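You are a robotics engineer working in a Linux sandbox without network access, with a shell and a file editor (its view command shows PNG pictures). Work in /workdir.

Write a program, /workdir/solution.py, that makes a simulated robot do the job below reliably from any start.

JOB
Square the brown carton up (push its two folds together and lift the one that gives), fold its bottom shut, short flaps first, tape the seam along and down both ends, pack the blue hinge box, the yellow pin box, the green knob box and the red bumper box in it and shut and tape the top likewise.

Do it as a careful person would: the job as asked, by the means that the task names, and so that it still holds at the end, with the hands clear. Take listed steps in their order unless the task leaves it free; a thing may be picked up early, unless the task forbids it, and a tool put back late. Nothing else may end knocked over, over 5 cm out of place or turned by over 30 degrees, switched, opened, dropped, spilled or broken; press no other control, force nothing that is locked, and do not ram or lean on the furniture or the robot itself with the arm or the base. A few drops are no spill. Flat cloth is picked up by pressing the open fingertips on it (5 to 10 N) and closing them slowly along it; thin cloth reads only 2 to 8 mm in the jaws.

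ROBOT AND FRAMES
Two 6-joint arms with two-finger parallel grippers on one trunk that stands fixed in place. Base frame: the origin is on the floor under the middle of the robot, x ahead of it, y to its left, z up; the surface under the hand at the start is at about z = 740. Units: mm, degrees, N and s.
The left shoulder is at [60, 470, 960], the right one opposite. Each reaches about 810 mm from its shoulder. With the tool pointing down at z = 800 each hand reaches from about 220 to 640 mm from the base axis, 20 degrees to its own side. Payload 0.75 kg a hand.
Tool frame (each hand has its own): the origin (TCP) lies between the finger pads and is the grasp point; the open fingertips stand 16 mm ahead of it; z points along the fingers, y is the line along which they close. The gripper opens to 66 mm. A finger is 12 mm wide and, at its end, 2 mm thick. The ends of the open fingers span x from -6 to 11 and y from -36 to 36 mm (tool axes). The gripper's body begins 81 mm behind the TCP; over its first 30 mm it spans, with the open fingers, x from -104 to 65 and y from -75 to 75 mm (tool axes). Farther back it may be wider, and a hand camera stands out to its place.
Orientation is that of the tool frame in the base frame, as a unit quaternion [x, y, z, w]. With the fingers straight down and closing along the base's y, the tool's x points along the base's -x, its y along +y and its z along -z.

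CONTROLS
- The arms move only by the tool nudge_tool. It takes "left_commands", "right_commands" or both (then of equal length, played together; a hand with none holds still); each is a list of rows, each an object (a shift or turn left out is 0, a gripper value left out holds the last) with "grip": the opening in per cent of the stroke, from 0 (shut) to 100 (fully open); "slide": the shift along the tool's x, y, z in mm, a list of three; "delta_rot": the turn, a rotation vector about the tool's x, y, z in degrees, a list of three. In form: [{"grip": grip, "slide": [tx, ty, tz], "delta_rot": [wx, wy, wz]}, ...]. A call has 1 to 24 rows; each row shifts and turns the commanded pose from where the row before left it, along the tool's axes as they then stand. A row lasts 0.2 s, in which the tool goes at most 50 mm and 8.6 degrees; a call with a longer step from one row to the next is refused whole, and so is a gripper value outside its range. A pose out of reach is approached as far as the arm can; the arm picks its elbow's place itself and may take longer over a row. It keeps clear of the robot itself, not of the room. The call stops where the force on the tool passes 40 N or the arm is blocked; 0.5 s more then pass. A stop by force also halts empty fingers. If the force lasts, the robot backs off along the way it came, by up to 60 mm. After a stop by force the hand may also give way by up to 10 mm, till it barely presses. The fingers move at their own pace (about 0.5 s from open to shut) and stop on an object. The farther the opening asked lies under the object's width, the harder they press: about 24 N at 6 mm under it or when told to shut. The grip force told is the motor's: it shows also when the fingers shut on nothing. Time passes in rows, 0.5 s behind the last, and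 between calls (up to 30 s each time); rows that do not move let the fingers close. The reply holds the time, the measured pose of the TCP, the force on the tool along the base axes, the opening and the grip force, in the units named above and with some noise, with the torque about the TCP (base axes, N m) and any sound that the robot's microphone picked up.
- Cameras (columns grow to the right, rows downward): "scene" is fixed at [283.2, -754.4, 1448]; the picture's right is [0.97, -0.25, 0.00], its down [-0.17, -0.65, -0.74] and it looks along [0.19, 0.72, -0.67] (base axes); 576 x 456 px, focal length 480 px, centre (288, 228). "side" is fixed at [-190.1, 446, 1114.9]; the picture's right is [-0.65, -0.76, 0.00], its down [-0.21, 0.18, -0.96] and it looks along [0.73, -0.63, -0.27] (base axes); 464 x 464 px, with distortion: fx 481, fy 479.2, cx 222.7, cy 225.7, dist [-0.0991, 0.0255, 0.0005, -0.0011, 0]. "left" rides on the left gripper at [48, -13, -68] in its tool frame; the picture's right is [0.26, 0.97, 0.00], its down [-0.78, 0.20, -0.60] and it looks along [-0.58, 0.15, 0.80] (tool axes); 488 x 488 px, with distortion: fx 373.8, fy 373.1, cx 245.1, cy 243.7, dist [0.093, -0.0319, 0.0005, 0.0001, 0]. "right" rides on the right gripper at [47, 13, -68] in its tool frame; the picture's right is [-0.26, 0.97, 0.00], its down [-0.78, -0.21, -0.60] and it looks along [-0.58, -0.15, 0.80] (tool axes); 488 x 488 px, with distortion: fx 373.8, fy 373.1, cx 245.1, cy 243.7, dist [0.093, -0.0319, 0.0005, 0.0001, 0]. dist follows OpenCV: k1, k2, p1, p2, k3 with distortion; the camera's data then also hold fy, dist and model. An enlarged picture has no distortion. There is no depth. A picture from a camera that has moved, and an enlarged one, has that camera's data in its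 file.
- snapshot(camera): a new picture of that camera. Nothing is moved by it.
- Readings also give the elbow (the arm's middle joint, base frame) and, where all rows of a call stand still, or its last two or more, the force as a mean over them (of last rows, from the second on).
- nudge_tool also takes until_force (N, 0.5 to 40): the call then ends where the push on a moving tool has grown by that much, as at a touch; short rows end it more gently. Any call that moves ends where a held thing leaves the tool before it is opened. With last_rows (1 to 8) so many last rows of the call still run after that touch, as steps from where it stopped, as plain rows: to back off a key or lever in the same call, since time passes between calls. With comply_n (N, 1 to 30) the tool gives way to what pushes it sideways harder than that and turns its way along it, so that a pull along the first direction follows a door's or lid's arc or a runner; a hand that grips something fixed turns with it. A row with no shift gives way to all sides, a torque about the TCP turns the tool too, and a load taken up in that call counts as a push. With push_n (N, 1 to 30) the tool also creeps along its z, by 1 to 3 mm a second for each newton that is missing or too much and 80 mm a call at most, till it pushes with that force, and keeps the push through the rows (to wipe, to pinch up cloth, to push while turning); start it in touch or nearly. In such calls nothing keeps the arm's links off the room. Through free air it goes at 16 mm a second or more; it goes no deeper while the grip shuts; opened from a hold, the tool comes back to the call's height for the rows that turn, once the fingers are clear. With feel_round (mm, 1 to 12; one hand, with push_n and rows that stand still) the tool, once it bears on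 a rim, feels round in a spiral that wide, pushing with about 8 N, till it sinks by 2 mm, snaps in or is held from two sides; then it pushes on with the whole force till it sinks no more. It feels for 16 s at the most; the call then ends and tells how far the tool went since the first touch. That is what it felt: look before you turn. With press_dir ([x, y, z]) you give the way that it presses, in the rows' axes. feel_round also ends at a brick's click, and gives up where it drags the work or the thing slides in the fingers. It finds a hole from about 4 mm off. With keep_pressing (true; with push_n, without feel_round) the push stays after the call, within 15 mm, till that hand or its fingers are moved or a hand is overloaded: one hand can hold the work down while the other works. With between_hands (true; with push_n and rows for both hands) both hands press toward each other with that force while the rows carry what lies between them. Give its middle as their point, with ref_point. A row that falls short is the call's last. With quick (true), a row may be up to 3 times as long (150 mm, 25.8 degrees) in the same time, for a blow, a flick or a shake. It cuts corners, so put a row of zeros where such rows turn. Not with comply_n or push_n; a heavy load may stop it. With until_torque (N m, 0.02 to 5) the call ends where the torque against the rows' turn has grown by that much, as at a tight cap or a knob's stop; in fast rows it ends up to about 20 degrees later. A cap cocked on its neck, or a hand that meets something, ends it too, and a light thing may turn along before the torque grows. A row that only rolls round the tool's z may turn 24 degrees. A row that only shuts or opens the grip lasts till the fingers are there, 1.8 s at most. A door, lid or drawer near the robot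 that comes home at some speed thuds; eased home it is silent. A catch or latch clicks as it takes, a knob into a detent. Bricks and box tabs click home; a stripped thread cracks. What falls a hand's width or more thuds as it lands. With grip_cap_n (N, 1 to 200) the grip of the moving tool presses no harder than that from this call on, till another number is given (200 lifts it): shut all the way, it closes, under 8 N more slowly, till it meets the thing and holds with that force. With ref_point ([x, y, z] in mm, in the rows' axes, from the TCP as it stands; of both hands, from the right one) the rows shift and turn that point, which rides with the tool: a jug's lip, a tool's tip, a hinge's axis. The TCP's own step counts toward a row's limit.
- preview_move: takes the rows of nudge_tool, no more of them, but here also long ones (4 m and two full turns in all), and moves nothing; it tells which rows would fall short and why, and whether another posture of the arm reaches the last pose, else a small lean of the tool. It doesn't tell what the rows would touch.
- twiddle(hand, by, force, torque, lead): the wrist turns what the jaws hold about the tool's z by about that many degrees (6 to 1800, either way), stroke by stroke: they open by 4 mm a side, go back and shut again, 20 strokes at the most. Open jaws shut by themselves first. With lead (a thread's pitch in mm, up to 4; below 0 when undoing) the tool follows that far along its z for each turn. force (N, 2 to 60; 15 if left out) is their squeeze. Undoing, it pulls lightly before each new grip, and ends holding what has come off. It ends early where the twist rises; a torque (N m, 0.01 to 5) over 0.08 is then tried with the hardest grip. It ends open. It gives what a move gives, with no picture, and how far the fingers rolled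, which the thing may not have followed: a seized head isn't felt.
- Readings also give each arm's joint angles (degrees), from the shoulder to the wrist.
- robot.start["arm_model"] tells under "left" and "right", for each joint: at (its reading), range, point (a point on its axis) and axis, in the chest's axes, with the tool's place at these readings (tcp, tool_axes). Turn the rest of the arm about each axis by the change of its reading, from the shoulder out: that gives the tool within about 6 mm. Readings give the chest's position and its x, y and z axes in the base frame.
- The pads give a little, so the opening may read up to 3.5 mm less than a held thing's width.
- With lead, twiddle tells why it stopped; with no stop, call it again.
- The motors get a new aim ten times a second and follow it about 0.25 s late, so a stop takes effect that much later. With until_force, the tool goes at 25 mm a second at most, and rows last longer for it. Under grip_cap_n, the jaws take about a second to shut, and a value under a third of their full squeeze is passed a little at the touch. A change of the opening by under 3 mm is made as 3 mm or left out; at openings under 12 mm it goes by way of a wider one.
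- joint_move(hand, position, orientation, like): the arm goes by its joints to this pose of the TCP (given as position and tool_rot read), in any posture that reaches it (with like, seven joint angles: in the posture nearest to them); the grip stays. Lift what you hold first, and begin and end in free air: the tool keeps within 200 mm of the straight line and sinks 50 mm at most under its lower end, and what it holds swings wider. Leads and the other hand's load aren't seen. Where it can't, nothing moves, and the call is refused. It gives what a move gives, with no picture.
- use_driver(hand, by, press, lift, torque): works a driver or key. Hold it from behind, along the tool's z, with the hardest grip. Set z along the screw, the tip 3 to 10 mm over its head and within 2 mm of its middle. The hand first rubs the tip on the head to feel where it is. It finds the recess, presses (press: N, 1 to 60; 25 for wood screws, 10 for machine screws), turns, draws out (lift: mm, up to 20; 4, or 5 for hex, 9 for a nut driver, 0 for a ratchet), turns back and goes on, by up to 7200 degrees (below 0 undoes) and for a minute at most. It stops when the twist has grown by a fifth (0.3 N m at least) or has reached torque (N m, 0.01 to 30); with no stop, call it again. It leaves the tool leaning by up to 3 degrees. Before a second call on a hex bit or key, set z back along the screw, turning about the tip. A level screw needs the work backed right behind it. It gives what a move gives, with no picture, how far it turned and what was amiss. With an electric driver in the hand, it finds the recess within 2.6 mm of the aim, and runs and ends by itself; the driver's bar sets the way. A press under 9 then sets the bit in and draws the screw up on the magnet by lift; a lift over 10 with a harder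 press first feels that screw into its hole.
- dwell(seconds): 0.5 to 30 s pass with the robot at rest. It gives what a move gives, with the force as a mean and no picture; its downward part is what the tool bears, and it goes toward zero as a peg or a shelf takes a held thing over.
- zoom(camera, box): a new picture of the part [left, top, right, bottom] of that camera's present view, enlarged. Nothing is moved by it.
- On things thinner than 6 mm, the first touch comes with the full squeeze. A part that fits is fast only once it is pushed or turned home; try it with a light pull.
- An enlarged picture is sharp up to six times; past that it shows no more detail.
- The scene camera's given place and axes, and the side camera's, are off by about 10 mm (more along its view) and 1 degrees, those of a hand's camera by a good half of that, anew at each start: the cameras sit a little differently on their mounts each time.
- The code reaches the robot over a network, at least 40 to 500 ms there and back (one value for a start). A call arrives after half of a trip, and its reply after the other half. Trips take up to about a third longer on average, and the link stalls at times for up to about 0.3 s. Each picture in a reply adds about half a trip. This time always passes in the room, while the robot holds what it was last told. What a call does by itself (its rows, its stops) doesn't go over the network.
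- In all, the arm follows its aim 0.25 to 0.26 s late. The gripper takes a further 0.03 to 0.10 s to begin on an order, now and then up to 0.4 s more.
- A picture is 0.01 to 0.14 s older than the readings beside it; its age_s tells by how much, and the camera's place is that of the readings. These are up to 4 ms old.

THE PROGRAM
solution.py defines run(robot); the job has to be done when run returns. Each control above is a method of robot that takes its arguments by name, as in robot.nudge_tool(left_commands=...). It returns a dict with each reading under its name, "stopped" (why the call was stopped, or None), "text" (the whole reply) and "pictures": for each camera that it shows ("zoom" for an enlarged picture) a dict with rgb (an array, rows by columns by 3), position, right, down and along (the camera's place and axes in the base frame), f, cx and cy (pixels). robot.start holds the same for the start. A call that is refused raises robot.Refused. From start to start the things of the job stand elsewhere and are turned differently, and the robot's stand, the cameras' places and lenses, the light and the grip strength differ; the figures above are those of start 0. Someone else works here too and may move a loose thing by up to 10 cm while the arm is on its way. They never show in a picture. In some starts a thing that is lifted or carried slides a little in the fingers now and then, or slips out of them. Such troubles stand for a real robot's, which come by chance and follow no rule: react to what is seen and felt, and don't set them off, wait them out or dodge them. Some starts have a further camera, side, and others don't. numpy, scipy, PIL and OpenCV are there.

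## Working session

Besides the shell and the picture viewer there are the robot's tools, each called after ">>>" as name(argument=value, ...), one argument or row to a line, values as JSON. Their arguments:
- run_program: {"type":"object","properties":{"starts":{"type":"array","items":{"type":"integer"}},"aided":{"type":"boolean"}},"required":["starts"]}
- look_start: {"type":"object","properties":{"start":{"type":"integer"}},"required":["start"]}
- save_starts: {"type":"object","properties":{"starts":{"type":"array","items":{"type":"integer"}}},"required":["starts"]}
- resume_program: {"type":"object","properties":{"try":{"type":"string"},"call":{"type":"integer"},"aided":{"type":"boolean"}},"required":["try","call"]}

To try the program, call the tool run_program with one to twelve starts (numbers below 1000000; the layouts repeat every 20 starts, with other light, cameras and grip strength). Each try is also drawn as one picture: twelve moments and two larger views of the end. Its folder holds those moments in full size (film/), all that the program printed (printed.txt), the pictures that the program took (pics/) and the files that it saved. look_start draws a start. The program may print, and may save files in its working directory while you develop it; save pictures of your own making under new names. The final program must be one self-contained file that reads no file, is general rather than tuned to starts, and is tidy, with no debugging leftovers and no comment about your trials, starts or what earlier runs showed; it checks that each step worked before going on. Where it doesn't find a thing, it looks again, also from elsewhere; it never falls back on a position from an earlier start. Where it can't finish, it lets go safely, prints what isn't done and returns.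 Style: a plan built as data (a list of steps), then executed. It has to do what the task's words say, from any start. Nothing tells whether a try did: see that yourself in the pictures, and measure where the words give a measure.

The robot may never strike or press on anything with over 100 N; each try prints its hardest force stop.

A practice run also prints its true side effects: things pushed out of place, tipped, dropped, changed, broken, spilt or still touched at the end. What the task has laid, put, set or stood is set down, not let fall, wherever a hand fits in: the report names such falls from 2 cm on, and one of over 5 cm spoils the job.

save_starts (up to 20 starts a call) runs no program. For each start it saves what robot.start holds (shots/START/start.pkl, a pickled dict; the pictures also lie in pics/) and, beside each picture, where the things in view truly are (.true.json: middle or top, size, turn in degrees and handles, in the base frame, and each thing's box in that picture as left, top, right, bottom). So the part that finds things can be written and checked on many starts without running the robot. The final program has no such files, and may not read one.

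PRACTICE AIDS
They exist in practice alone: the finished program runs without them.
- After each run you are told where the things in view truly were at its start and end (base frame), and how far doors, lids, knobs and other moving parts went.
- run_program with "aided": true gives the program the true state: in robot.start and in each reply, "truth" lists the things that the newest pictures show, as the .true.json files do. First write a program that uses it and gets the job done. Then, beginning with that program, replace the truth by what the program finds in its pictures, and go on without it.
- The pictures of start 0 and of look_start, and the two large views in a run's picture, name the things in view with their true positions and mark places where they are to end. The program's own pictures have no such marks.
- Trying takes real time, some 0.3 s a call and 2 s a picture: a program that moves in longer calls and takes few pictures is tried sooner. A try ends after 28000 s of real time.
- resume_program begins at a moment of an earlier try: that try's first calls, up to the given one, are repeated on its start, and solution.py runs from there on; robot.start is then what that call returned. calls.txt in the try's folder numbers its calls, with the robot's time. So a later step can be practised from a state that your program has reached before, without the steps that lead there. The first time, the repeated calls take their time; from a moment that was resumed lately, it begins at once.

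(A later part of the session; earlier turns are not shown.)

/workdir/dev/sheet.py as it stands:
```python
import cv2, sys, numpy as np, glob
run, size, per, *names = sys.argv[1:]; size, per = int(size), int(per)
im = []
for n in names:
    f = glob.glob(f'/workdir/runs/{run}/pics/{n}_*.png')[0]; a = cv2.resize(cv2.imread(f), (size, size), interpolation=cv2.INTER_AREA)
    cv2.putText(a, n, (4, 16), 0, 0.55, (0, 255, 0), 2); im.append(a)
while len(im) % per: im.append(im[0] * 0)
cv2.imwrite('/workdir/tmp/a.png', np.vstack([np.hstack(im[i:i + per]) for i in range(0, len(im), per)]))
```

>>> run_program(
  starts=[311,332,353,374,395,416,437,458,479,500],
)

```text
start 311: the program ran to its end; ended at 1223 s after 703 calls; force stops 0; side effects: none; picture: runs/103_start311/film.png
truly, at the start (base frame, mm): brown carton middle [444.0, -178.0, 742.0], turned -95.0 degrees; blue hinge box middle [395.0, 180.0, 769.0], turned -90.0 degrees; brown carton inside top [400.0, -174.0, 828.0], turned -95.0 degrees; yellow pin box middle [395.0, 65.0, 764.0], turned -90.0 degrees; green knob box middle [485.0, 180.0, 769.0], turned -90.0 degrees; red bumper box middle [485.0, 65.0, 761.0], turned -90.0 degrees; brown carton left bottom flap middle [358.0, -135.0, 749.0], turned to 0.0 degrees (shut 90.0, open 0.0); brown carton front bottom flap middle [350.0, -169.0, 742.0], turned to 0.0 degrees (shut 90.0, open 0.0); spares board middle [440.0, 125.0, 744.0], turned -90.0 degrees; brown carton left wall middle [447.0, -143.0, 749.0], turned to 2.0 degrees (shut 90.0, open 0.0); brown carton back bottom flap middle [335.0, -339.0, 752.0], turned to 0.0 degrees (shut 90.0, open 0.0); brown carton back wall middle [429.0, -347.0, 752.0], turned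 to 178.0 degrees (shut 90.0, open 0.0); brown carton left top flap middle [537.0, -151.0, 749.0], turned to 0.0 degrees (shut 90.0, open 0.0); brown carton front top flap middle [537.0, -186.0, 742.0], turned to 0.0 degrees (shut 90.0, open 0.0); brown carton back top flap middle [522.0, -355.0, 752.0], turned to 0.0 degrees (shut 90.0, open 0.0)
truly, at the end (base frame, mm): brown carton middle [453.0, -145.0, 792.0], turned -50.0 degrees; blue hinge box middle [398.0, -164.0, 766.0], turned -49.0 degrees; brown carton inside top [387.0, -200.0, 748.0], turned -50.0 degrees; yellow pin box middle [397.0, -277.0, 762.0], turned -45.0 degrees; green knob box middle [352.0, -210.0, 766.0], turned -51.0 degrees; red bumper box middle [452.0, -235.0, 760.0], turned -50.0 degrees; red tape gun middle [480.0, -556.0, 769.0], turned 11.0 degrees; spares board middle [440.0, 125.0, 744.0], turned -90.0 degrees
truly, parts that move: brown carton left bottom flap turns from 90 (shut) to 0 (open) degrees: 0 at the start, 0 to 127 on the way, 89.7 at the end; brown carton front bottom flap turns from 90 (shut) to 0 (open) degrees: 0 at the start, -0.5 to 90.3 on the way, 90 at the end; brown carton left wall turns from 90 (shut) to 0 (open) degrees: 2 at the start, 2 to 135 on the way, 88.1 at the end; brown carton back bottom flap turns from 90 (shut) to 0 (open) degrees: 0 at the start, -0.8 to 90.3 on the way, 90 at the end; brown carton back wall turns from 90 (shut) to 0 (open) degrees: 178 at the start, 45 to 178 on the way, 91.9 at the end; brown carton left top flap turns from 90 (shut) to 0 (open) degrees: 0 at the start, -0.1 to 125.3 on the way, 90 at the end; brown carton front top flap turns from 90 (shut) to 0 (open) degrees: 0 at the start, -5.2 to 90.3 on the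 way, 90.3 at the end; brown carton back top flap turns from 90 (shut) to 0 (open) degrees: 0 at the start, -6.9 to 90.3 on the way, 90.2 at the end
Done: the carton is packed and taped at both ends.

start 332: the program ran to its end; ended at 1291 s after 689 calls; force stops 0; side effects: none; picture: runs/103_start332/film.png
truly, at the start (base frame, mm): brown carton middle [465.0, -182.0, 742.0], turned -89.0 degrees; blue hinge box middle [392.0, 183.0, 769.0], turned -87.0 degrees; brown carton inside top [420.0, -183.0, 828.0], turned -89.0 degrees; yellow pin box middle [397.0, 68.0, 764.0], turned -87.0 degrees; green knob box middle [482.0, 187.0, 769.0], turned -87.0 degrees; red bumper box middle [487.0, 72.0, 761.0], turned -87.0 degrees; spares board middle [439.0, 130.0, 744.0], turned -87.0 degrees; brown carton left bottom flap middle [374.0, -149.0, 749.0], turned to 0.0 degrees (shut 90.0, open 0.0); brown carton front bottom flap middle [371.0, -184.0, 742.0], turned to 0.0 degrees (shut 90.0, open 0.0); brown carton left wall middle [464.0, -147.0, 749.0], turned to 2.0 degrees (shut 90.0, open 0.0); brown carton back bottom flap middle [374.0, -354.0, 752.0], turned to 0.0 degrees (shut 90.0, open 0.0); brown carton left top flap middle [554.0, -146.0, 749.0], turned to 0.0 degrees (shut 90.0, open 0.0); brown carton back wall middle [468.0, -352.0, 752.0], turned to 178.0 degrees (shut 90.0, open 0.0); brown carton right bottom flap middle [378.0, -389.0, 745.0], turned to -0.0 degrees (shut 90.0, open 0.0); brown carton front top flap middle [558.0, -181.0, 742.0], turned to 0.0 degrees (shut 90.0, open 0.0); brown carton right wall middle [468.0, -388.0, 745.0], turned to 2.0 degrees (shut 90.0, open 0.0)
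truly, at the end (base frame, mm): brown carton middle [456.0, -151.0, 792.0], turned -50.0 degrees; blue hinge box middle [397.0, -166.0, 767.0], turned -49.0 degrees; brown carton inside top [389.0, -206.0, 748.0], turned -50.0 degrees; yellow pin box middle [403.0, -279.0, 762.0], turned -46.0 degrees; green knob box middle [347.0, -209.0, 766.0], turned -49.0 degrees; red bumper box middle [456.0, -237.0, 760.0], turned -50.0 degrees; red tape gun middle [476.0, -544.0, 769.0], turned 0.0 degrees; spares board middle [440.0, 130.0, 744.0], turned -87.0 degrees
truly, parts that move: brown carton left bottom flap turns from 90 (shut) to 0 (open) degrees: 0 at the start, 0 to 124.4 on the way, 89.7 at the end; brown carton front bottom flap turns from 90 (shut) to 0 (open) degrees: 0 at the start, -0.2 to 90.3 on the way, 90 at the end; brown carton left wall turns from 90 (shut) to 0 (open) degrees: 2 at the start, 2 to 135 on the way, 88.3 at the end; brown carton back bottom flap turns from 90 (shut) to 0 (open) degrees: 0 at the start, -0.3 to 90.3 on the way, 90 at the end; brown carton left top flap turns from 90 (shut) to 0 (open) degrees: 0 at the start, 0 to 125.1 on the way, 90 at the end; brown carton back wall turns from 90 (shut) to 0 (open) degrees: 178 at the start, 45 to 178 on the way, 91.7 at the end; brown carton right bottom flap turns from 90 (shut) to 0 (open) degrees: -0 at the start, -0 to 133 on the way, 89.7 at the end; brown carton front top flap turns from 90 (shut) to 0 (open) degrees: 0 at the start, -2.3 to 90.3 on the way, 90.3 at the end
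Done: the carton is packed and taped at both ends.

start 353: the program ran to its end; ended at 1199 s after 690 calls; force stops 0; side effects: none; picture: runs/103_start353/film.png
truly, at the start (base frame, mm): brown carton middle [466.0, -178.0, 742.0], turned -92.0 degrees; blue hinge box middle [425.0, 196.0, 769.0], turned -104.0 degrees; brown carton inside top [421.0, -176.0, 828.0], turned -92.0 degrees; yellow pin box middle [397.0, 85.0, 764.0], turned -104.0 degrees; green knob box middle [512.0, 174.0, 769.0], turned -104.0 degrees; red bumper box middle [484.0, 62.0, 761.0], turned -104.0 degrees; brown carton left bottom flap middle [377.0, -140.0, 749.0], turned to 0.0 degrees (shut 90.0, open 0.0); brown carton front bottom flap middle [372.0, -175.0, 742.0], turned to 0.0 degrees (shut 90.0, open 0.0); brown carton left wall middle [467.0, -143.0, 749.0], turned to 2.0 degrees (shut 90.0, open 0.0); spares board middle [455.0, 131.0, 744.0], turned -104.0 degrees; brown carton back bottom flap middle [367.0, -345.0, 752.0], turned to 0.0 degrees (shut 90.0, open 0.0); brown carton left top flap middle [556.0, -145.0, 749.0], turned to 0.0 degrees (shut 90.0, open 0.0); brown carton back wall middle [461.0, -347.0, 752.0], turned to 178.0 degrees (shut 90.0, open 0.0); brown carton right bottom flap middle [370.0, -380.0, 745.0], turned to -0.0 degrees (shut 90.0, open 0.0); brown carton front top flap middle [559.0, -180.0, 742.0], turned to 0.0 degrees (shut 90.0, open 0.0); brown carton right wall middle [460.0, -383.0, 745.0], turned to 2.0 degrees (shut 90.0, open 0.0)
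truly, at the end (base frame, mm): brown carton middle [459.0, -148.0, 792.0], turned -50.0 degrees; blue hinge box middle [406.0, -166.0, 766.0], turned -50.0 degrees; brown carton inside top [393.0, -204.0, 748.0], turned -50.0 degrees; yellow pin box middle [409.0, -281.0, 762.0], turned -44.0 degrees; green knob box middle [353.0, -207.0, 766.0], turned -49.0 degrees; red bumper box middle [458.0, -234.0, 760.0], turned -51.0 degrees; red tape gun middle [482.0, -593.0, 769.0], turned 4.0 degrees; brown carton right top flap middle [444.0, -267.0, 839.0], turned to 90.0 degrees (shut 90.0, open 0.0); brown carton right wall middle [473.0, -299.0, 792.0], turned to 88.1 degrees (shut 90.0, open 0.0); brown carton back top flap middle [363.0, -236.0, 843.0], turned to 90.2 degrees (shut 90.0, open 0.0); brown carton right bottom flap middle [444.0, -267.0, 745.0], turned to 89.7 degrees (shut 90.0, open 0.0); brown carton front top flap middle [426.0, -176.0, 843.0], turned to 90.3 degrees (shut 90.0, open 0.0); brown carton back wall middle [330.0, -264.0, 792.0], turned to 91.9 degrees (shut 90.0, open 0.0); carton leaflet middle [713.0, -207.0, 873.0], turned -86.0 degrees; brown carton back bottom flap middle [363.0, -236.0, 742.0], turned to 90.0 degrees (shut 90.0, open 0.0); spares board middle [455.0, 131.0, 744.0], turned -104.0 degrees
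truly, parts that move: brown carton left bottom flap turns from 90 (shut) to 0 (open) degrees: 0 at the start, 0 to 127.5 on the way, 89.7 at the end; brown carton front bottom flap turns from 90 (shut) to 0 (open) degrees: 0 at the start, -0.4 to 90.3 on the way, 90 at the end; brown carton left wall turns from 90 (shut) to 0 (open) degrees: 2 at the start, 2 to 135 on the way, 88.1 at the end; brown carton back bottom flap turns from 90 (shut) to 0 (open) degrees: 0 at the start, -0.8 to 90.4 on the way, 90 at the end; brown carton left top flap turns from 90 (shut) to 0 (open) degrees: 0 at the start, 0 to 124.6 on the way, 90 at the end; brown carton back wall turns from 90 (shut) to 0 (open) degrees: 178 at the start, 45 to 178 on the way, 91.9 at the end; brown carton right bottom flap turns from 90 (shut) to 0 (open) degrees: -0 at the start, -0 to 132.4 on the way, 89.7 at the end; brown carton front top flap turns from 90 (shut) to 0 (open) degrees: 0 at the start, -3.2 to 90.3 on the way, 90.3 at the end
Done: the carton is packed and taped at both ends.

start 374: the program ran to its end; ended at 866 s after 474 calls; force stops 6, the hardest at 47 N; side effects: spares gun is still touched; picture: runs/103_start374/film.png
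truly, at the start (base frame, mm): brown carton middle [449.0, -124.0, 742.0], turned -100.0 degrees; blue hinge box middle [388.0, 191.0, 769.0], turned -88.0 degrees; brown carton inside top [405.0, -116.0, 828.0], turned -100.0 degrees; yellow pin box middle [392.0, 77.0, 764.0], turned -88.0 degrees; green knob box middle [478.0, 194.0, 769.0], turned -88.0 degrees; red bumper box middle [482.0, 79.0, 761.0], turned -88.0 degrees; spares board middle [435.0, 138.0, 744.0], turned -88.0 degrees; brown carton left bottom flap middle [367.0, -74.0, 749.0], turned to 0.0 degrees (shut 90.0, open 0.0); brown carton front bottom flap middle [357.0, -107.0, 742.0], turned to 0.0 degrees (shut 90.0, open 0.0); brown carton back bottom flap middle [327.0, -275.0, 752.0], turned to 0.0 degrees (shut 90.0, open 0.0); brown carton left wall middle [456.0, -90.0, 749.0], turned to 2.0 degrees (shut 90.0, open 0.0); brown carton back wall middle [419.0, -291.0, 752.0], turned to 178.0 degrees (shut 90.0, open 0.0); brown carton left top flap middle [544.0, -106.0, 749.0], turned to 0.0 degrees (shut 90.0, open 0.0); brown carton front top flap middle [542.0, -141.0, 742.0], turned to 0.0 degrees (shut 90.0, open 0.0); brown carton back top flap middle [511.0, -308.0, 752.0], turned to 0.0 degrees (shut 90.0, open 0.0)
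truly, at the end (base frame, mm): brown carton middle [314.0, -241.0, 876.0], turned -52.0 degrees; blue hinge box middle [388.0, 191.0, 769.0], turned -88.0 degrees; brown carton inside top [383.0, -188.0, 921.0], turned -52.0 degrees; yellow pin box middle [392.0, 77.0, 764.0], turned -88.0 degrees; green knob box middle [478.0, 194.0, 769.0], turned -88.0 degrees; red bumper box middle [482.0, 79.0, 761.0], turned -88.0 degrees; red tape gun middle [404.0, -635.0, 770.0], turned 95.0 degrees; brown carton right top flap middle [458.0, -286.0, 787.0], turned to -0.0 degrees (shut 90.0, open 0.0); brown carton right wall middle [458.0, -286.0, 876.0], turned to 88.5 degrees (shut 90.0, open 0.0); brown carton right bottom flap middle [433.0, -251.0, 924.0], turned to 88.6 degrees (shut 90.0, open 0.0); brown carton front top flap middle [315.0, -240.0, 783.0], turned to 1.7 degrees (shut 90.0, open 0.0); brown carton front bottom flap middle [341.0, -220.0, 953.0], turned to 53.2 degrees (shut 90.0, open 0.0); spares board middle [435.0, 138.0, 744.0], turned -88.0 degrees; brown carton back top flap middle [453.0, -139.0, 783.0], turned to 1.8 degrees (shut 90.0, open 0.0)
truly, parts that move: brown carton left bottom flap turns from 90 (shut) to 0 (open) degrees: 0 at the start, 0 to 127.2 on the way, 88.6 at the end; brown carton front bottom flap turns from 90 (shut) to 0 (open) degrees: 0 at the start, -1.4 to 90.3 on the way, 53.2 at the end; brown carton back bottom flap turns from 90 (shut) to 0 (open) degrees: 0 at the start, -2.6 to 90.3 on the way, 53.3 at the end; brown carton left wall turns from 90 (shut) to 0 (open) degrees: 2 at the start, 2 to 135 on the way, 88.5 at the end; brown carton back wall turns from 90 (shut) to 0 (open) degrees: 178 at the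 start, 45 to 178 on the way, 91.5 at the end; brown carton left top flap turns from 90 (shut) to 0 (open) degrees: 0 at the start, 0 to 0 on the way, 0 at the end; brown carton front top flap turns from 90 (shut) to 0 (open) degrees: 0 at the start, -2.1 to 11.8 on the way, 1.7 at the end; brown carton back top flap turns from 90 (shut) to 0 (open) degrees: 0 at the start, -9 to 3.8 on the way, 1.8 at the end
Could not tape the bottom's seam: the tape does not take on the seam.
Could not take the tape gun: the tape gun is nowhere to be seen.
Could not take the tape gun: the tape gun is nowhere to be seen.
Could not take the tape gun: the tape gun is nowhere to be seen.
Could not take the tape gun: the tape gun is nowhere to be seen.
Could not take the tape gun: the tape gun is nowhere to be seen.
Not done: hold the bottom shut; take the tape gun; tape the bottom's first end; tape the bottom's seam; tape the bottom's last end; put the tape gun back; check the bottom's tape; see that the tape gun lies where it did; lay the carton on its side; stand it on its bottom; bring the carton into place; pack the blue hinge box; pack the yellow pin box; pack the green knob box; pack the red bumper box; look at the packed carton; fold the top's short flaps; bring the carton into place; hold the top's short flaps flat; fold the top's far flap; fold the top's near flap; hold the top shut; take the tape gun; tape the top's first end; tape the top's seam; tape the top's last end; put the tape gun back; check the top's tape; see that the tape gun lies where it did

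start 395: the program ran to its end; ended at 1596 s after 735 calls; force stops 0; side effects: none; picture: runs/103_start395/film.png
truly, at the start (base frame, mm): blue hinge box middle [444.0, 210.0, 769.0], turned -113.0 degrees; brown carton inside top [379.0, -158.0, 828.0], turned -105.0 degrees; yellow pin box middle [399.0, 104.0, 764.0], turned -113.0 degrees; green knob box middle [527.0, 174.0, 769.0], turned -113.0 degrees; red bumper box middle [482.0, 68.0, 761.0], turned -113.0 degrees; brown carton back wall middle [378.0, -334.0, 752.0], turned to 178.0 degrees (shut 90.0, open 0.0); brown carton left wall middle [431.0, -136.0, 749.0], turned to 2.0 degrees (shut 90.0, open 0.0); brown carton back top flap middle [469.0, -358.0, 752.0], turned to 0.0 degrees (shut 90.0, open 0.0); brown carton front top flap middle [513.0, -194.0, 742.0], turned to 0.0 degrees (shut 90.0, open 0.0); brown carton back bottom flap middle [288.0, -309.0, 752.0], turned to 0.0 degrees (shut 90.0, open 0.0); brown carton front bottom flap middle [331.0, -145.0, 742.0], turned to 0.0 degrees (shut 90.0, open 0.0); brown carton left top flap middle [518.0, -159.0, 749.0], turned to 0.0 degrees (shut 90.0, open 0.0); brown carton right wall middle [369.0, -368.0, 745.0], turned to 2.0 degrees (shut 90.0, open 0.0); brown carton left bottom flap middle [344.0, -112.0, 749.0], turned to 0.0 degrees (shut 90.0, open 0.0); spares board middle [464.0, 141.0, 744.0], turned -113.0 degrees; brown carton right top flap middle [456.0, -391.0, 745.0], turned to -0.0 degrees (shut 90.0, open 0.0)
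truly, at the end (base frame, mm): brown carton middle [461.0, -145.0, 792.0], turned -51.0 degrees; blue hinge box middle [404.0, -164.0, 766.0], turned -50.0 degrees; brown carton inside top [394.0, -200.0, 748.0], turned -51.0 degrees; yellow pin box middle [407.0, -274.0, 762.0], turned -47.0 degrees; green knob box middle [355.0, -208.0, 766.0], turned -49.0 degrees; red bumper box middle [456.0, -228.0, 760.0], turned -50.0 degrees; red tape gun middle [476.0, -579.0, 769.0], turned -3.0 degrees; brown carton right top flap middle [445.0, -264.0, 839.0], turned to 90.0 degrees (shut 90.0, open 0.0); brown carton right wall middle [473.0, -296.0, 792.0], turned to 88.2 degrees (shut 90.0, open 0.0); brown carton back top flap middle [364.0, -232.0, 843.0], turned to 90.2 degrees (shut 90.0, open 0.0); brown carton right bottom flap middle [445.0, -264.0, 745.0], turned to 89.7 degrees (shut 90.0, open 0.0); brown carton front top flap middle [428.0, -173.0, 843.0], turned to 90.3 degrees (shut 90.0, open 0.0); brown carton back wall middle [330.0, -259.0, 792.0], turned to 91.8 degrees (shut 90.0, open 0.0); carton leaflet middle [734.0, -240.0, 873.0], turned -93.0 degrees; brown carton back bottom flap middle [364.0, -232.0, 742.0], turned to 90.0 degrees (shut 90.0, open 0.0); brown carton left top flap middle [347.0, -141.0, 839.0], turned to 90.0 degrees (shut 90.0, open 0.0)
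truly, parts that move: brown carton back wall turns from 90 (shut) to 0 (open) degrees: 178 at the start, 45 to 178 on the way, 91.8 at the end; brown carton left wall turns from 90 (shut) to 0 (open) degrees: 2 at the start, 2 to 135 on the way, 88.2 at the end; brown carton back top flap turns from 90 (shut) to 0 (open) degrees: 0 at the start, -5.3 to 90.3 on the way, 90.2 at the end; brown carton front top flap turns from 90 (shut) to 0 (open) degrees: 0 at the start, -2.5 to 90.4 on the way, 90.3 at the end; brown carton back bottom flap turns from 90 (shut) to 0 (open) degrees: 0 at the start, -1.9 to 90.3 on the way, 90 at the end; brown carton front bottom flap turns from 90 (shut) to 0 (open) degrees: 0 at the start, -0.7 to 90.3 on the way, 90 at the end; brown carton left top flap turns from 90 (shut) to 0 (open) degrees: 0 at the start, 0 to 125.2 on the way, 90 at the end; brown carton right wall turns from 90 (shut) to 0 (open) degrees: 2 at the start, 2 to 135 on the way, 88.2 at the end
Done: the carton is packed and taped at both ends.

start 416: the program ran to its end; ended at 1544 s after 836 calls; force stops 0; side effects: none; picture: runs/103_start416/film.png
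truly, at the start (base frame, mm): brown carton middle [463.0, -189.0, 742.0], turned -83.0 degrees; blue hinge box middle [356.0, 166.0, 769.0], turned -69.0 degrees; brown carton inside top [418.0, -194.0, 828.0], turned -83.0 degrees; yellow pin box middle [397.0, 59.0, 764.0], turned -69.0 degrees; green knob box middle [440.0, 199.0, 769.0], turned -69.0 degrees; red bumper box middle [481.0, 92.0, 761.0], turned -69.0 degrees; spares board middle [417.0, 131.0, 744.0], turned -69.0 degrees; brown carton left bottom flap middle [369.0, -164.0, 749.0], turned to 0.0 degrees (shut 90.0, open 0.0); brown carton front bottom flap middle [369.0, -200.0, 742.0], turned to 0.0 degrees (shut 90.0, open 0.0); brown carton left wall middle [459.0, -154.0, 749.0], turned to 2.0 degrees (shut 90.0, open 0.0); brown carton back bottom flap middle [389.0, -368.0, 752.0], turned to 0.0 degrees (shut 90.0, open 0.0); brown carton left top flap middle [548.0, -144.0, 749.0], turned to 0.0 degrees (shut 90.0, open 0.0); brown carton front top flap middle [556.0, -178.0, 742.0], turned to 0.0 degrees (shut 90.0, open 0.0); brown carton back wall middle [482.0, -358.0, 752.0], turned to 178.0 degrees (shut 90.0, open 0.0); brown carton right bottom flap middle [397.0, -403.0, 745.0], turned to -0.0 degrees (shut 90.0, open 0.0); brown carton right wall middle [486.0, -393.0, 745.0], turned to 2.0 degrees (shut 90.0, open 0.0)
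truly, at the end (base frame, mm): brown carton middle [465.0, -144.0, 792.0], turned -50.0 degrees; blue hinge box middle [403.0, -154.0, 767.0], turned -49.0 degrees; brown carton inside top [399.0, -199.0, 748.0], turned -50.0 degrees; yellow pin box middle [411.0, -273.0, 762.0], turned -50.0 degrees; green knob box middle [370.0, -213.0, 780.0], turned -50.0 degrees; red bumper box middle [465.0, -227.0, 760.0], turned -50.0 degrees; red tape gun middle [480.0, -573.0, 769.0], turned 9.0 degrees; brown carton right top flap middle [449.0, -260.0, 839.0], turned to 90.0 degrees (shut 90.0, open 0.0); brown carton right wall middle [477.0, -293.0, 792.0], turned to 89.9 degrees (shut 90.0, open 0.0); brown carton back top flap middle [365.0, -228.0, 843.0], turned to 90.2 degrees (shut 90.0, open 0.0); brown carton right bottom flap middle [449.0, -260.0, 745.0], turned to 89.7 degrees (shut 90.0, open 0.0); brown carton front top flap middle [432.0, -171.0, 843.0], turned to 90.3 degrees (shut 90.0, open 0.0); brown carton back wall middle [332.0, -255.0, 792.0], turned to 90.1 degrees (shut 90.0, open 0.0); carton leaflet middle [732.0, -219.0, 873.0], turned -87.0 degrees; brown carton back bottom flap middle [365.0, -228.0, 742.0], turned to 90.0 degrees (shut 90.0, open 0.0); brown carton left top flap middle [348.0, -139.0, 839.0], turned to 90.0 degrees (shut 90.0, open 0.0)
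truly, parts that move: brown carton left bottom flap turns from 90 (shut) to 0 (open) degrees: 0 at the start, 0 to 127.9 on the way, 89.7 at the end; brown carton front bottom flap turns from 90 (shut) to 0 (open) degrees: 0 at the start, -0.9 to 90.3 on the way, 90 at the end; brown carton left wall turns from 90 (shut) to 0 (open) degrees: 2 at the start, 2 to 135 on the way, 89.9 at the end; brown carton back bottom flap turns from 90 (shut) to 0 (open) degrees: 0 at the start, 0 to 90.4 on the way, 90 at the end; brown carton left top flap turns from 90 (shut) to 0 (open) degrees: 0 at the start, -0.9 to 124.4 on the way, 90 at the end; brown carton front top flap turns from 90 (shut) to 0 (open) degrees: 0 at the start, -2.3 to 90.5 on the way, 90.3 at the end; brown carton back wall turns from 90 (shut) to 0 (open) degrees: 178 at the start, 45 to 178 on the way, 90.1 at the end; brown carton right bottom flap turns from 90 (shut) to 0 (open) degrees: -0 at the start, -0 to 132.8 on the way, 89.7 at the end
Could not fold the bottom's far flap: the far flap does not fold.
Could not hold the bottom's short flaps flat: the fingers miss the short flaps' edges.
Could not stand it on its bottom: the carton has slipped from the hands.
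Done: the carton is packed and taped at both ends.

start 437: the program ran to its end; ended at 1229 s after 706 calls; force stops 0; side effects: none; picture: runs/103_start437/film.png
truly, at the start (base frame, mm): brown carton middle [440.0, -150.0, 742.0], turned -90.0 degrees; blue hinge box middle [395.0, 180.0, 769.0], turned -90.0 degrees; brown carton inside top [395.0, -150.0, 828.0], turned -90.0 degrees; yellow pin box middle [395.0, 65.0, 764.0], turned -90.0 degrees; green knob box middle [485.0, 180.0, 769.0], turned -90.0 degrees; red bumper box middle [485.0, 65.0, 761.0], turned -90.0 degrees; spares board middle [440.0, 125.0, 744.0], turned -90.0 degrees; brown carton left bottom flap middle [350.0, -115.0, 749.0], turned to 0.0 degrees (shut 90.0, open 0.0); brown carton front bottom flap middle [346.0, -150.0, 742.0], turned to 0.0 degrees (shut 90.0, open 0.0); brown carton left wall middle [440.0, -115.0, 749.0], turned to 2.0 degrees (shut 90.0, open 0.0); brown carton back bottom flap middle [346.0, -320.0, 752.0], turned to 0.0 degrees (shut 90.0, open 0.0); brown carton back wall middle [440.0, -320.0, 752.0], turned to 178.0 degrees (shut 90.0, open 0.0); brown carton right bottom flap middle [350.0, -355.0, 745.0], turned to -0.0 degrees (shut 90.0, open 0.0); brown carton left top flap middle [530.0, -115.0, 749.0], turned to 0.0 degrees (shut 90.0, open 0.0); brown carton right wall middle [440.0, -355.0, 745.0], turned to 2.0 degrees (shut 90.0, open 0.0); brown carton front top flap middle [534.0, -150.0, 742.0], turned to 0.0 degrees (shut 90.0, open 0.0)
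truly, at the end (base frame, mm): brown carton middle [463.0, -148.0, 792.0], turned -51.0 degrees; blue hinge box middle [407.0, -166.0, 766.0], turned -50.0 degrees; brown carton inside top [396.0, -203.0, 748.0], turned -51.0 degrees; yellow pin box middle [406.0, -277.0, 762.0], turned -46.0 degrees; green knob box middle [356.0, -209.0, 766.0], turned -49.0 degrees; red bumper box middle [462.0, -235.0, 760.0], turned -50.0 degrees; red tape gun middle [472.0, -552.0, 769.0], turned 10.0 degrees; spares board middle [440.0, 125.0, 744.0], turned -90.0 degrees; brown carton right wall middle [475.0, -299.0, 792.0], turned to 88.1 degrees (shut 90.0, open 0.0)
truly, parts that move: brown carton left bottom flap turns from 90 (shut) to 0 (open) degrees: 0 at the start, 0 to 128.7 on the way, 89.7 at the end; brown carton front bottom flap turns from 90 (shut) to 0 (open) degrees: 0 at the start, -0.5 to 90.3 on the way, 90 at the end; brown carton left wall turns from 90 (shut) to 0 (open) degrees: 2 at the start, 2 to 135 on the way, 88.1 at the end; brown carton back bottom flap turns from 90 (shut) to 0 (open) degrees: 0 at the start, -0.9 to 90.3 on the way, 90 at the end; brown carton back wall turns from 90 (shut) to 0 (open) degrees: 178 at the start, 45 to 178 on the way, 91.9 at the end; brown carton right bottom flap turns from 90 (shut) to 0 (open) degrees: -0 at the start, -0 to 132.4 on the way, 89.7 at the end; brown carton left top flap turns from 90 (shut) to 0 (open) degrees: 0 at the start, 0 to 125.2 on the way, 90 at the end; brown carton right wall turns from 90 (shut) to 0 (open) degrees: 2 at the start, 2 to 135 on the way, 88.1 at the end
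Done: the carton is packed and taped at both ends.

start 458: the program ran to its end; ended at 1346 s after 704 calls; force stops 0; side effects: none; picture: runs/103_start458/film.png
truly, at the start (base frame, mm): brown carton middle [440.0, -150.0, 742.0], turned -90.0 degrees; blue hinge box middle [395.0, 180.0, 769.0], turned -90.0 degrees; brown carton inside top [395.0, -150.0, 828.0], turned -90.0 degrees; yellow pin box middle [395.0, 65.0, 764.0], turned -90.0 degrees; green knob box middle [485.0, 180.0, 769.0], turned -90.0 degrees; red bumper box middle [485.0, 65.0, 761.0], turned -90.0 degrees; spares board middle [440.0, 125.0, 744.0], turned -90.0 degrees; brown carton left bottom flap middle [350.0, -115.0, 749.0], turned to 0.0 degrees (shut 90.0, open 0.0); brown carton front bottom flap middle [346.0, -150.0, 742.0], turned to 0.0 degrees (shut 90.0, open 0.0); brown carton left wall middle [440.0, -115.0, 749.0], turned to 2.0 degrees (shut 90.0, open 0.0); brown carton back bottom flap middle [346.0, -320.0, 752.0], turned to 0.0 degrees (shut 90.0, open 0.0); brown carton back wall middle [440.0, -320.0, 752.0], turned to 178.0 degrees (shut 90.0, open 0.0); brown carton right bottom flap middle [350.0, -355.0, 745.0], turned to -0.0 degrees (shut 90.0, open 0.0); brown carton left top flap middle [530.0, -115.0, 749.0], turned to 0.0 degrees (shut 90.0, open 0.0); brown carton right wall middle [440.0, -355.0, 745.0], turned to 2.0 degrees (shut 90.0, open 0.0); brown carton front top flap middle [534.0, -150.0, 742.0], turned to 0.0 degrees (shut 90.0, open 0.0)
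truly, at the end (base frame, mm): brown carton middle [455.0, -148.0, 792.0], turned -51.0 degrees; blue hinge box middle [397.0, -160.0, 766.0], turned -51.0 degrees; brown carton inside top [387.0, -203.0, 748.0], turned -51.0 degrees; yellow pin box middle [400.0, -272.0, 762.0], turned -50.0 degrees; green knob box middle [347.0, -204.0, 766.0], turned -53.0 degrees; red bumper box middle [455.0, -231.0, 760.0], turned -51.0 degrees; red tape gun middle [473.0, -549.0, 769.0], turned 9.0 degrees; spares board middle [440.0, 125.0, 744.0], turned -90.0 degrees
truly, parts that move: brown carton left bottom flap turns from 90 (shut) to 0 (open) degrees: 0 at the start, 0 to 127.9 on the way, 89.7 at the end; brown carton front bottom flap turns from 90 (shut) to 0 (open) degrees: 0 at the start, -0.2 to 90.3 on the way, 90 at the end; brown carton left wall turns from 90 (shut) to 0 (open) degrees: 2 at the start, 2 to 135 on the way, 89.7 at the end; brown carton back bottom flap turns from 90 (shut) to 0 (open) degrees: 0 at the start, 0 to 90.4 on the way, 90 at the end; brown carton back wall turns from 90 (shut) to 0 (open) degrees: 178 at the start, 45 to 178 on the way, 90.3 at the end; brown carton right bottom flap turns from 90 (shut) to 0 (open) degrees: -0 at the start, -0 to 132.9 on the way, 89.7 at the end; brown carton left top flap turns from 90 (shut) to 0 (open) degrees: 0 at the start, 0 to 125.1 on the way, 90 at the end; brown carton right wall turns from 90 (shut) to 0 (open) degrees: 2 at the start, 2 to 135 on the way, 89.7 at the end
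Could not take the tape gun: stopped in row 9 (right hand): the held thing left the tool; the commanded pose is now the measured one.
Done: the carton is packed and taped at both ends.

start 479: the program ran to its end; ended at 1262 s after 719 calls; force stops 0; side effects: none; picture: runs/103_start479/film.png
truly, at the start (base frame, mm): brown carton middle [440.0, -150.0, 742.0], turned -90.0 degrees; blue hinge box middle [395.0, 180.0, 769.0], turned -90.0 degrees; brown carton inside top [395.0, -150.0, 828.0], turned -90.0 degrees; yellow pin box middle [395.0, 65.0, 764.0], turned -90.0 degrees; green knob box middle [485.0, 180.0, 769.0], turned -90.0 degrees; red bumper box middle [485.0, 65.0, 761.0], turned -90.0 degrees; brown carton back wall middle [440.0, -320.0, 752.0], turned to 178.0 degrees (shut 90.0, open 0.0); brown carton back bottom flap middle [346.0, -320.0, 752.0], turned to 0.0 degrees (shut 90.0, open 0.0); brown carton front bottom flap middle [346.0, -150.0, 742.0], turned to 0.0 degrees (shut 90.0, open 0.0); brown carton left wall middle [440.0, -115.0, 749.0], turned to 2.0 degrees (shut 90.0, open 0.0); brown carton left bottom flap middle [350.0, -115.0, 749.0], turned to 0.0 degrees (shut 90.0, open 0.0); brown carton right wall middle [440.0, -355.0, 745.0], turned to 2.0 degrees (shut 90.0, open 0.0); brown carton right bottom flap middle [350.0, -355.0, 745.0], turned to -0.0 degrees (shut 90.0, open 0.0); brown carton back top flap middle [534.0, -320.0, 752.0], turned to 0.0 degrees (shut 90.0, open 0.0); brown carton front top flap middle [534.0, -150.0, 742.0], turned to 0.0 degrees (shut 90.0, open 0.0); brown carton left top flap middle [530.0, -115.0, 749.0], turned to 0.0 degrees (shut 90.0, open 0.0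)
truly, at the end (base frame, mm): brown carton middle [453.0, -145.0, 792.0], turned -51.0 degrees; blue hinge box middle [396.0, -161.0, 766.0], turned -49.0 degrees; brown carton inside top [386.0, -200.0, 748.0], turned -51.0 degrees; yellow pin box middle [397.0, -273.0, 762.0], turned -46.0 degrees; green knob box middle [348.0, -206.0, 766.0], turned -50.0 degrees; red bumper box middle [450.0, -230.0, 760.0], turned -50.0 degrees; red tape gun middle [471.0, -551.0, 769.0], turned 10.0 degrees; spares board middle [440.0, 125.0, 744.0], turned -90.0 degrees; brown carton right wall middle [465.0, -296.0, 792.0], turned to 88.3 degrees (shut 90.0, open 0.0)
truly, parts that move: brown carton back wall turns from 90 (shut) to 0 (open) degrees: 178 at the start, 45 to 178 on the way, 91.7 at the end; brown carton back bottom flap turns from 90 (shut) to 0 (open) degrees: 0 at the start, -1.5 to 90.3 on the way, 90 at the end; brown carton front bottom flap turns from 90 (shut) to 0 (open) degrees: 0 at the start, -0.6 to 90.3 on the way, 90 at the end; brown carton left wall turns from 90 (shut) to 0 (open) degrees: 2 at the start, 2 to 135 on the way, 88.3 at the end; brown carton left bottom flap turns from 90 (shut) to 0 (open) degrees: 0 at the start, 0 to 122.5 on the way, 89.7 at the end; brown carton right wall turns from 90 (shut) to 0 (open) degrees: 2 at the start, 2 to 135 on the way, 88.3 at the end; brown carton right bottom flap turns from 90 (shut) to 0 (open) degrees: -0 at the start, -0 to 132.7 on the way, 89.7 at the end; brown carton back top flap turns from 90 (shut) to 0 (open) degrees: 0 at the start, -6.9 to 90.3 on the way, 90.2 at the end
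Could not pack the blue hinge box: stopped in row 7 (right hand): the held thing left the tool; the commanded pose is now the measured one.
Done: the carton is packed and taped at both ends.

start 500: the program ran to its end; ended at 1304 s after 686 calls; force stops 0; side effects: none; picture: runs/103_start500/film.png
truly, at the start (base frame, mm): brown carton middle [431.0, -144.0, 742.0], turned -105.0 degrees; blue hinge box middle [395.0, 180.0, 769.0], turned -90.0 degrees; brown carton inside top [388.0, -132.0, 828.0], turned -105.0 degrees; yellow pin box middle [395.0, 65.0, 764.0], turned -90.0 degrees; green knob box middle [485.0, 180.0, 769.0], turned -90.0 degrees; red bumper box middle [485.0, 65.0, 761.0], turned -90.0 degrees; brown carton back bottom flap middle [296.0, -283.0, 752.0], turned to 0.0 degrees (shut 90.0, open 0.0); brown carton back wall middle [386.0, -307.0, 752.0], turned to 178.0 degrees (shut 90.0, open 0.0); brown carton front bottom flap middle [341.0, -119.0, 742.0], turned to 0.0 degrees (shut 90.0, open 0.0); brown carton left bottom flap middle [354.0, -86.0, 749.0], turned to 0.0 degrees (shut 90.0, open 0.0); brown carton left wall middle [440.0, -110.0, 749.0], turned to 2.0 degrees (shut 90.0, open 0.0); brown carton right bottom flap middle [290.0, -318.0, 745.0], turned to -0.0 degrees (shut 90.0, open 0.0); brown carton right wall middle [377.0, -342.0, 745.0], turned to 2.0 degrees (shut 90.0, open 0.0); brown carton back top flap middle [477.0, -332.0, 752.0], turned to 0.0 degrees (shut 90.0, open 0.0); brown carton front top flap middle [522.0, -168.0, 742.0], turned to 0.0 degrees (shut 90.0, open 0.0); brown carton left top flap middle [527.0, -133.0, 749.0], turned to 0.0 degrees (shut 90.0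, open 0.0)
truly, at the end (base frame, mm): brown carton middle [463.0, -147.0, 792.0], turned -49.0 degrees; blue hinge box middle [407.0, -161.0, 766.0], turned -48.0 degrees; brown carton inside top [398.0, -204.0, 748.0], turned -49.0 degrees; yellow pin box middle [412.0, -282.0, 762.0], turned -38.0 degrees; green knob box middle [356.0, -210.0, 766.0], turned -48.0 degrees; red bumper box middle [463.0, -230.0, 760.0], turned -48.0 degrees; red tape gun middle [472.0, -565.0, 769.0], turned 18.0 degrees; brown carton right top flap middle [451.0, -265.0, 839.0], turned to 90.0 degrees (shut 90.0, open 0.0); brown carton right wall middle [480.0, -297.0, 792.0], turned to 88.8 degrees (shut 90.0, open 0.0); brown carton back top flap middle [368.0, -236.0, 843.0], turned to 90.2 degrees (shut 90.0, open 0.0); brown carton front top flap middle [431.0, -176.0, 843.0], turned to 90.3 degrees (shut 90.0, open 0.0); brown carton right bottom flap middle [451.0, -265.0, 745.0], turned to 89.7 degrees (shut 90.0, open 0.0); brown carton back wall middle [335.0, -264.0, 792.0], turned to 91.2 degrees (shut 90.0, open 0.0); brown carton back bottom flap middle [368.0, -236.0, 742.0], turned to 90.0 degrees (shut 90.0, open 0.0); carton leaflet middle [765.0, -236.0, 873.0], turned -88.0 degrees; brown carton left top flap middle [348.0, -146.0, 839.0], turned to 90.0 degrees (shut 90.0, open 0.0)
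truly, parts that move: brown carton back bottom flap turns from 90 (shut) to 0 (open) degrees: 0 at the start, -1.5 to 90.3 on the way, 90 at the end; brown carton back wall turns from 90 (shut) to 0 (open) degrees: 178 at the start, 45 to 178 on the way, 91.2 at the end; brown carton front bottom flap turns from 90 (shut) to 0 (open) degrees: 0 at the start, -1 to 90.3 on the way, 90 at the end; brown carton left bottom flap turns from 90 (shut) to 0 (open) degrees: 0 at the start, 0 to 130.3 on the way, 89.7 at the end; brown carton left wall turns from 90 (shut) to 0 (open) degrees: 2 at the start, 2 to 135 on the way, 88.8 at the end; brown carton right bottom flap turns from 90 (shut) to 0 (open) degrees: -0 at the start, -0 to 132.1 on the way, 89.7 at the end; brown carton right wall turns from 90 (shut) to 0 (open) degrees: 2 at the start, 2 to 135 on the way, 88.8 at the end; brown carton back top flap turns from 90 (shut) to 0 (open) degrees: 0 at the start, -6.3 to 90.3 on the way, 90.2 at the end
Done: the carton is packed and taped at both ends.
```

View /workdir/runs/103_start374/film.png

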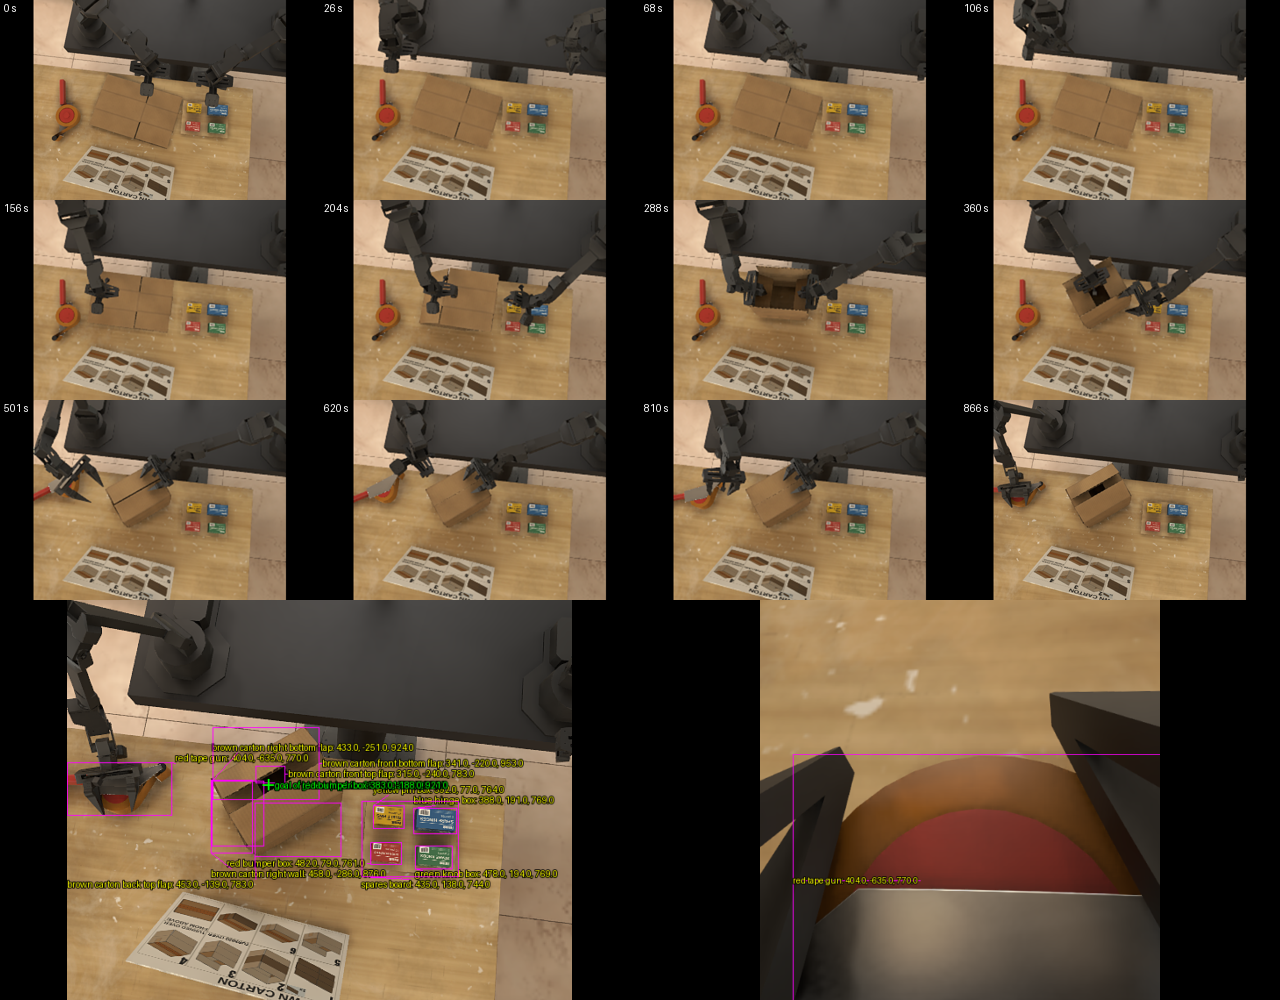

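```bash
cd /workdir; grep -n "STOP\|stop" runs/103_start374/calls.txt | cut -c1-220; ls runs/103_start374/ runs/103_start374/pics | tr '\n' ' ' | cut -c1-3500
```

```text
runs/103_start374/: calls.txt film film.png pics printed.txt solution.py  runs/103_start374/pics: 000_left.json 000_left.png 000_right.json 000_right.png 000_scene.json 000_scene.png 000_side.json 000_side.png 007_left.json 007_left.png 012_left.json 012_left.png 016_left.json 016_left.png 020_left.json 020_left.png 024_left.json 024_left.png 027_left.json 027_left.png 032_right.json 032_right.png 036_right.json 036_right.png 040_right.json 040_right.png 043_right.json 043_right.png 047_right.json 047_right.png 051_right.json 051_right.png 056_left.json 056_left.png 061_right.json 061_right.png 065_right.json 065_right.png 069_right.json 069_right.png 085_right.json 085_right.png 101_right.json 101_right.png 129_right.json 129_right.png 154_right.json 154_right.png 157_right.json 157_right.png 173_right.json 173_right.png 185_right.json 185_right.png 207_left.json 207_left.png 227_right.json 227_right.png 250_right.json 250_right.png 254_right.json 254_right.png 260_right.json 260_right.png 264_right.json 264_right.png 267_right.json 267_right.png 271_right.json 271_right.png 279_right.json 279_right.png 283_right.json 283_right.png 289_right.json 289_right.png 292_right.json 292_right.png 296_right.json 296_right.png 298_right.json 298_right.png 300_right.json 300_right.png 309_right.json 309_right.png 314_right.json 314_right.png 318_right.json 318_right.png 321_right.json 321_right.png 324_right.json 324_right.png 328_right.json 328_right.png 331_right.json 331_right.png 334_right.json 334_right.png 337_right.json 337_right.png 340_right.json 340_right.png 341_right.json 341_right.png 352_right.json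 352_right.png 357_right.json 357_right.png 361_right.json 361_right.png 364_right.json 364_right.png 367_right.json 367_right.png 370_right.json 370_right.png 373_right.json 373_right.png 376_right.json 376_right.png 379_right.json 379_right.png 383_right.json 383_right.png 384_right.json 384_right.png 394_right.json 394_right.png 400_right.json 400_right.png 403_right.json 403_right.png 406_right.json 406_right.png 409_right.json 409_right.png 412_right.json 412_right.png 415_right.json 415_right.png 418_right.json 418_right.png 421_right.json 421_right.png 425_right.json 425_right.png 426_right.json 426_right.png 436_right.json 436_right.png 441_right.json 441_right.png 445_right.json 445_right.png 448_right.json 448_right.png 451_right.json 451_right.png 454_right.json 454_right.png 457_right.json 457_right.png 460_right.json 460_right.png 463_right.json 463_right.png 466_right.json 466_right.png 467_right.json 467_right.png 478_right.json 478_right.png 483_right.json 483_right.png 486_right.json 486_right.png 489_right.json 489_right.png 492_right.json 492_right.png 496_right.json 496_right.png 499_right.json 499_right.png 502_right.json 502_right.png 505_right.json 505_right.png 508_right.json 508_right.png 509_right.json 509_right.png 516_right.json 516_right.png 
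```

```bash
cd /workdir && sed -n 225,345p runs/103_start374/calls.txt | cut -c1-200 | paste -sd' ' | fold -w 4000; cat runs/103_start374/printed.txt | cut -c1-300; python3 dev/sheet.py 103_start374 300 5 250 254 260 264 267 271 279 283 289 292 296 298 300 309 314 318 321 324 328 331
```

```text
225 435.1 s nudge_tool 226 436.2 s dwell 227 436.3 s snapshot 228 442.2 s nudge_tool 229 444.4 s nudge_tool 230 444.5 s snapshot 231 450.5 s nudge_tool 232 452.9 s nudge_tool 233 452.9 s snapshot 234 454.9 s nudge_tool 235 455.7 s nudge_tool 236 456.7 s nudge_tool 237 457.4 s nudge_tool 238 458.3 s nudge_tool 239 460.3 s nudge_tool 240 461.5 s nudge_tool 241 461.6 s snapshot 242 464.1 s nudge_tool 243 468.6 s nudge_tool 244 469.4 s nudge_tool 245 469.4 s snapshot 246 471.4 s nudge_tool 247 472.2 s nudge_tool 248 473.4 s nudge_tool 249 474.5 s nudge_tool 250 474.6 s snapshot 251 477.1 s nudge_tool 252 478.9 s nudge_tool 253 479.0 s snapshot 254 480.3 s nudge_tool 255 481.5 s nudge_tool 256 482.5 s nudge_tool 257 482.6 s snapshot 258 485.1 s nudge_tool 259 485.2 s snapshot 260 488.6 s nudge_tool 261 488.6 s snapshot 262 494.8 s nudge_tool 263 495.6 s nudge_tool 264 496.8 s nudge_tool 265 500.9 s nudge_tool 266 502.3 s nudge_tool 267 503.1 s joint_move 268 504.2 s dwell 269 504.3 s snapshot 270 506.3 s joint_move 271 508.5 s nudge_tool 272 510.8 s nudge_tool 273 511.9 s dwell 274 512.0 s snapshot 275 514.4 s nudge_tool 276 517.2 s nudge_tool 277 518.3 s dwell 278 518.4 s snapshot 279 521.2 s nudge_tool 280 522.3 s dwell 281 522.4 s snapshot 282 524.7 s nudge_tool 283 525.8 s dwell 284 525.9 s snapshot 285 528.5 s nudge_tool 286 529.6 s dwell 287 529.7 s snapshot 288 532.5 s nudge_tool 289 533.6 s dwell 290 533.7 s snapshot 291 537.9 s nudge_tool 292 539.0 s dwell 293 539.0 s snapshot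 294 544.3 s nudge_tool 295 545.4 s dwell 296 545.5 s snapshot 297 549.0 s nudge_tool 298 550.1 s dwell 299 550.1 s snapshot 300 551.1 s snapshot 301 559.2 s nudge_tool 302 561.4 s nudge_tool 303 562.4 s nudge_tool 304 567.8 s nudge_tool 305 570.8 s nudge_tool 306 571.6 s nudge_tool 307 575.9 s nudge_tool 308 576.7 s joint_move 309 577.8 s dwell 310 577.9 s snapshot 311 580.0 s joint_move 312 581.8 s nudge_tool 313 584.0 s nudge_tool 314 585.0 s dwell 315 585.1 s snapshot 316 587.7 s nudge_tool 317 588.8 s dwell 318 588.9 s snapshot 319 591.5 s nudge_tool 320 592.5 s dwell 321 592.6 s snapshot 322 596.4 s nudge_tool 323 597.5 s dwell 324 597.6 s snapshot 325 601.0 s nudge_tool 326 602.1 s dwell 327 602.2 s snapshot 328 605.0 s nudge_tool 329 606.1 s dwell 330 606.1 s snapshot 331 609.3 s nudge_tool 332 610.4 s dwell 333 610.4 s snapshot 334 614.5 s nudge_tool 335 615.6 s dwell 336 615.7 s snapshot 337 619.4 s nudge_tool 338 620.5 s dwell 339 620.5 s snapshot 340 621.5 s snapshot 341 629.3 s nudge_tool 342 630.7 s nudge_tool 343 631.7 s nudge_tool 344 637.2 s nudge_tool 345 640.4 s nudge_tool
Could not tape the bottom's seam: the tape does not take on the seam.
Could not take the tape gun: the tape gun is nowhere to be seen.
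Could not take the tape gun: the tape gun is nowhere to be seen.
Could not take the tape gun: the tape gun is nowhere to be seen.
Could not take the tape gun: the tape gun is nowhere to be seen.
Could not take the tape gun: the tape gun is nowhere to be seen.
Not done: hold the bottom shut; take the tape gun; tape the bottom's first end; tape the bottom's seam; tape the bottom's last end; put the tape gun back; check the bottom's tape; see that the tape gun lies where it did; lay the carton on its side; stand it on its bottom; bring the carton into place
```

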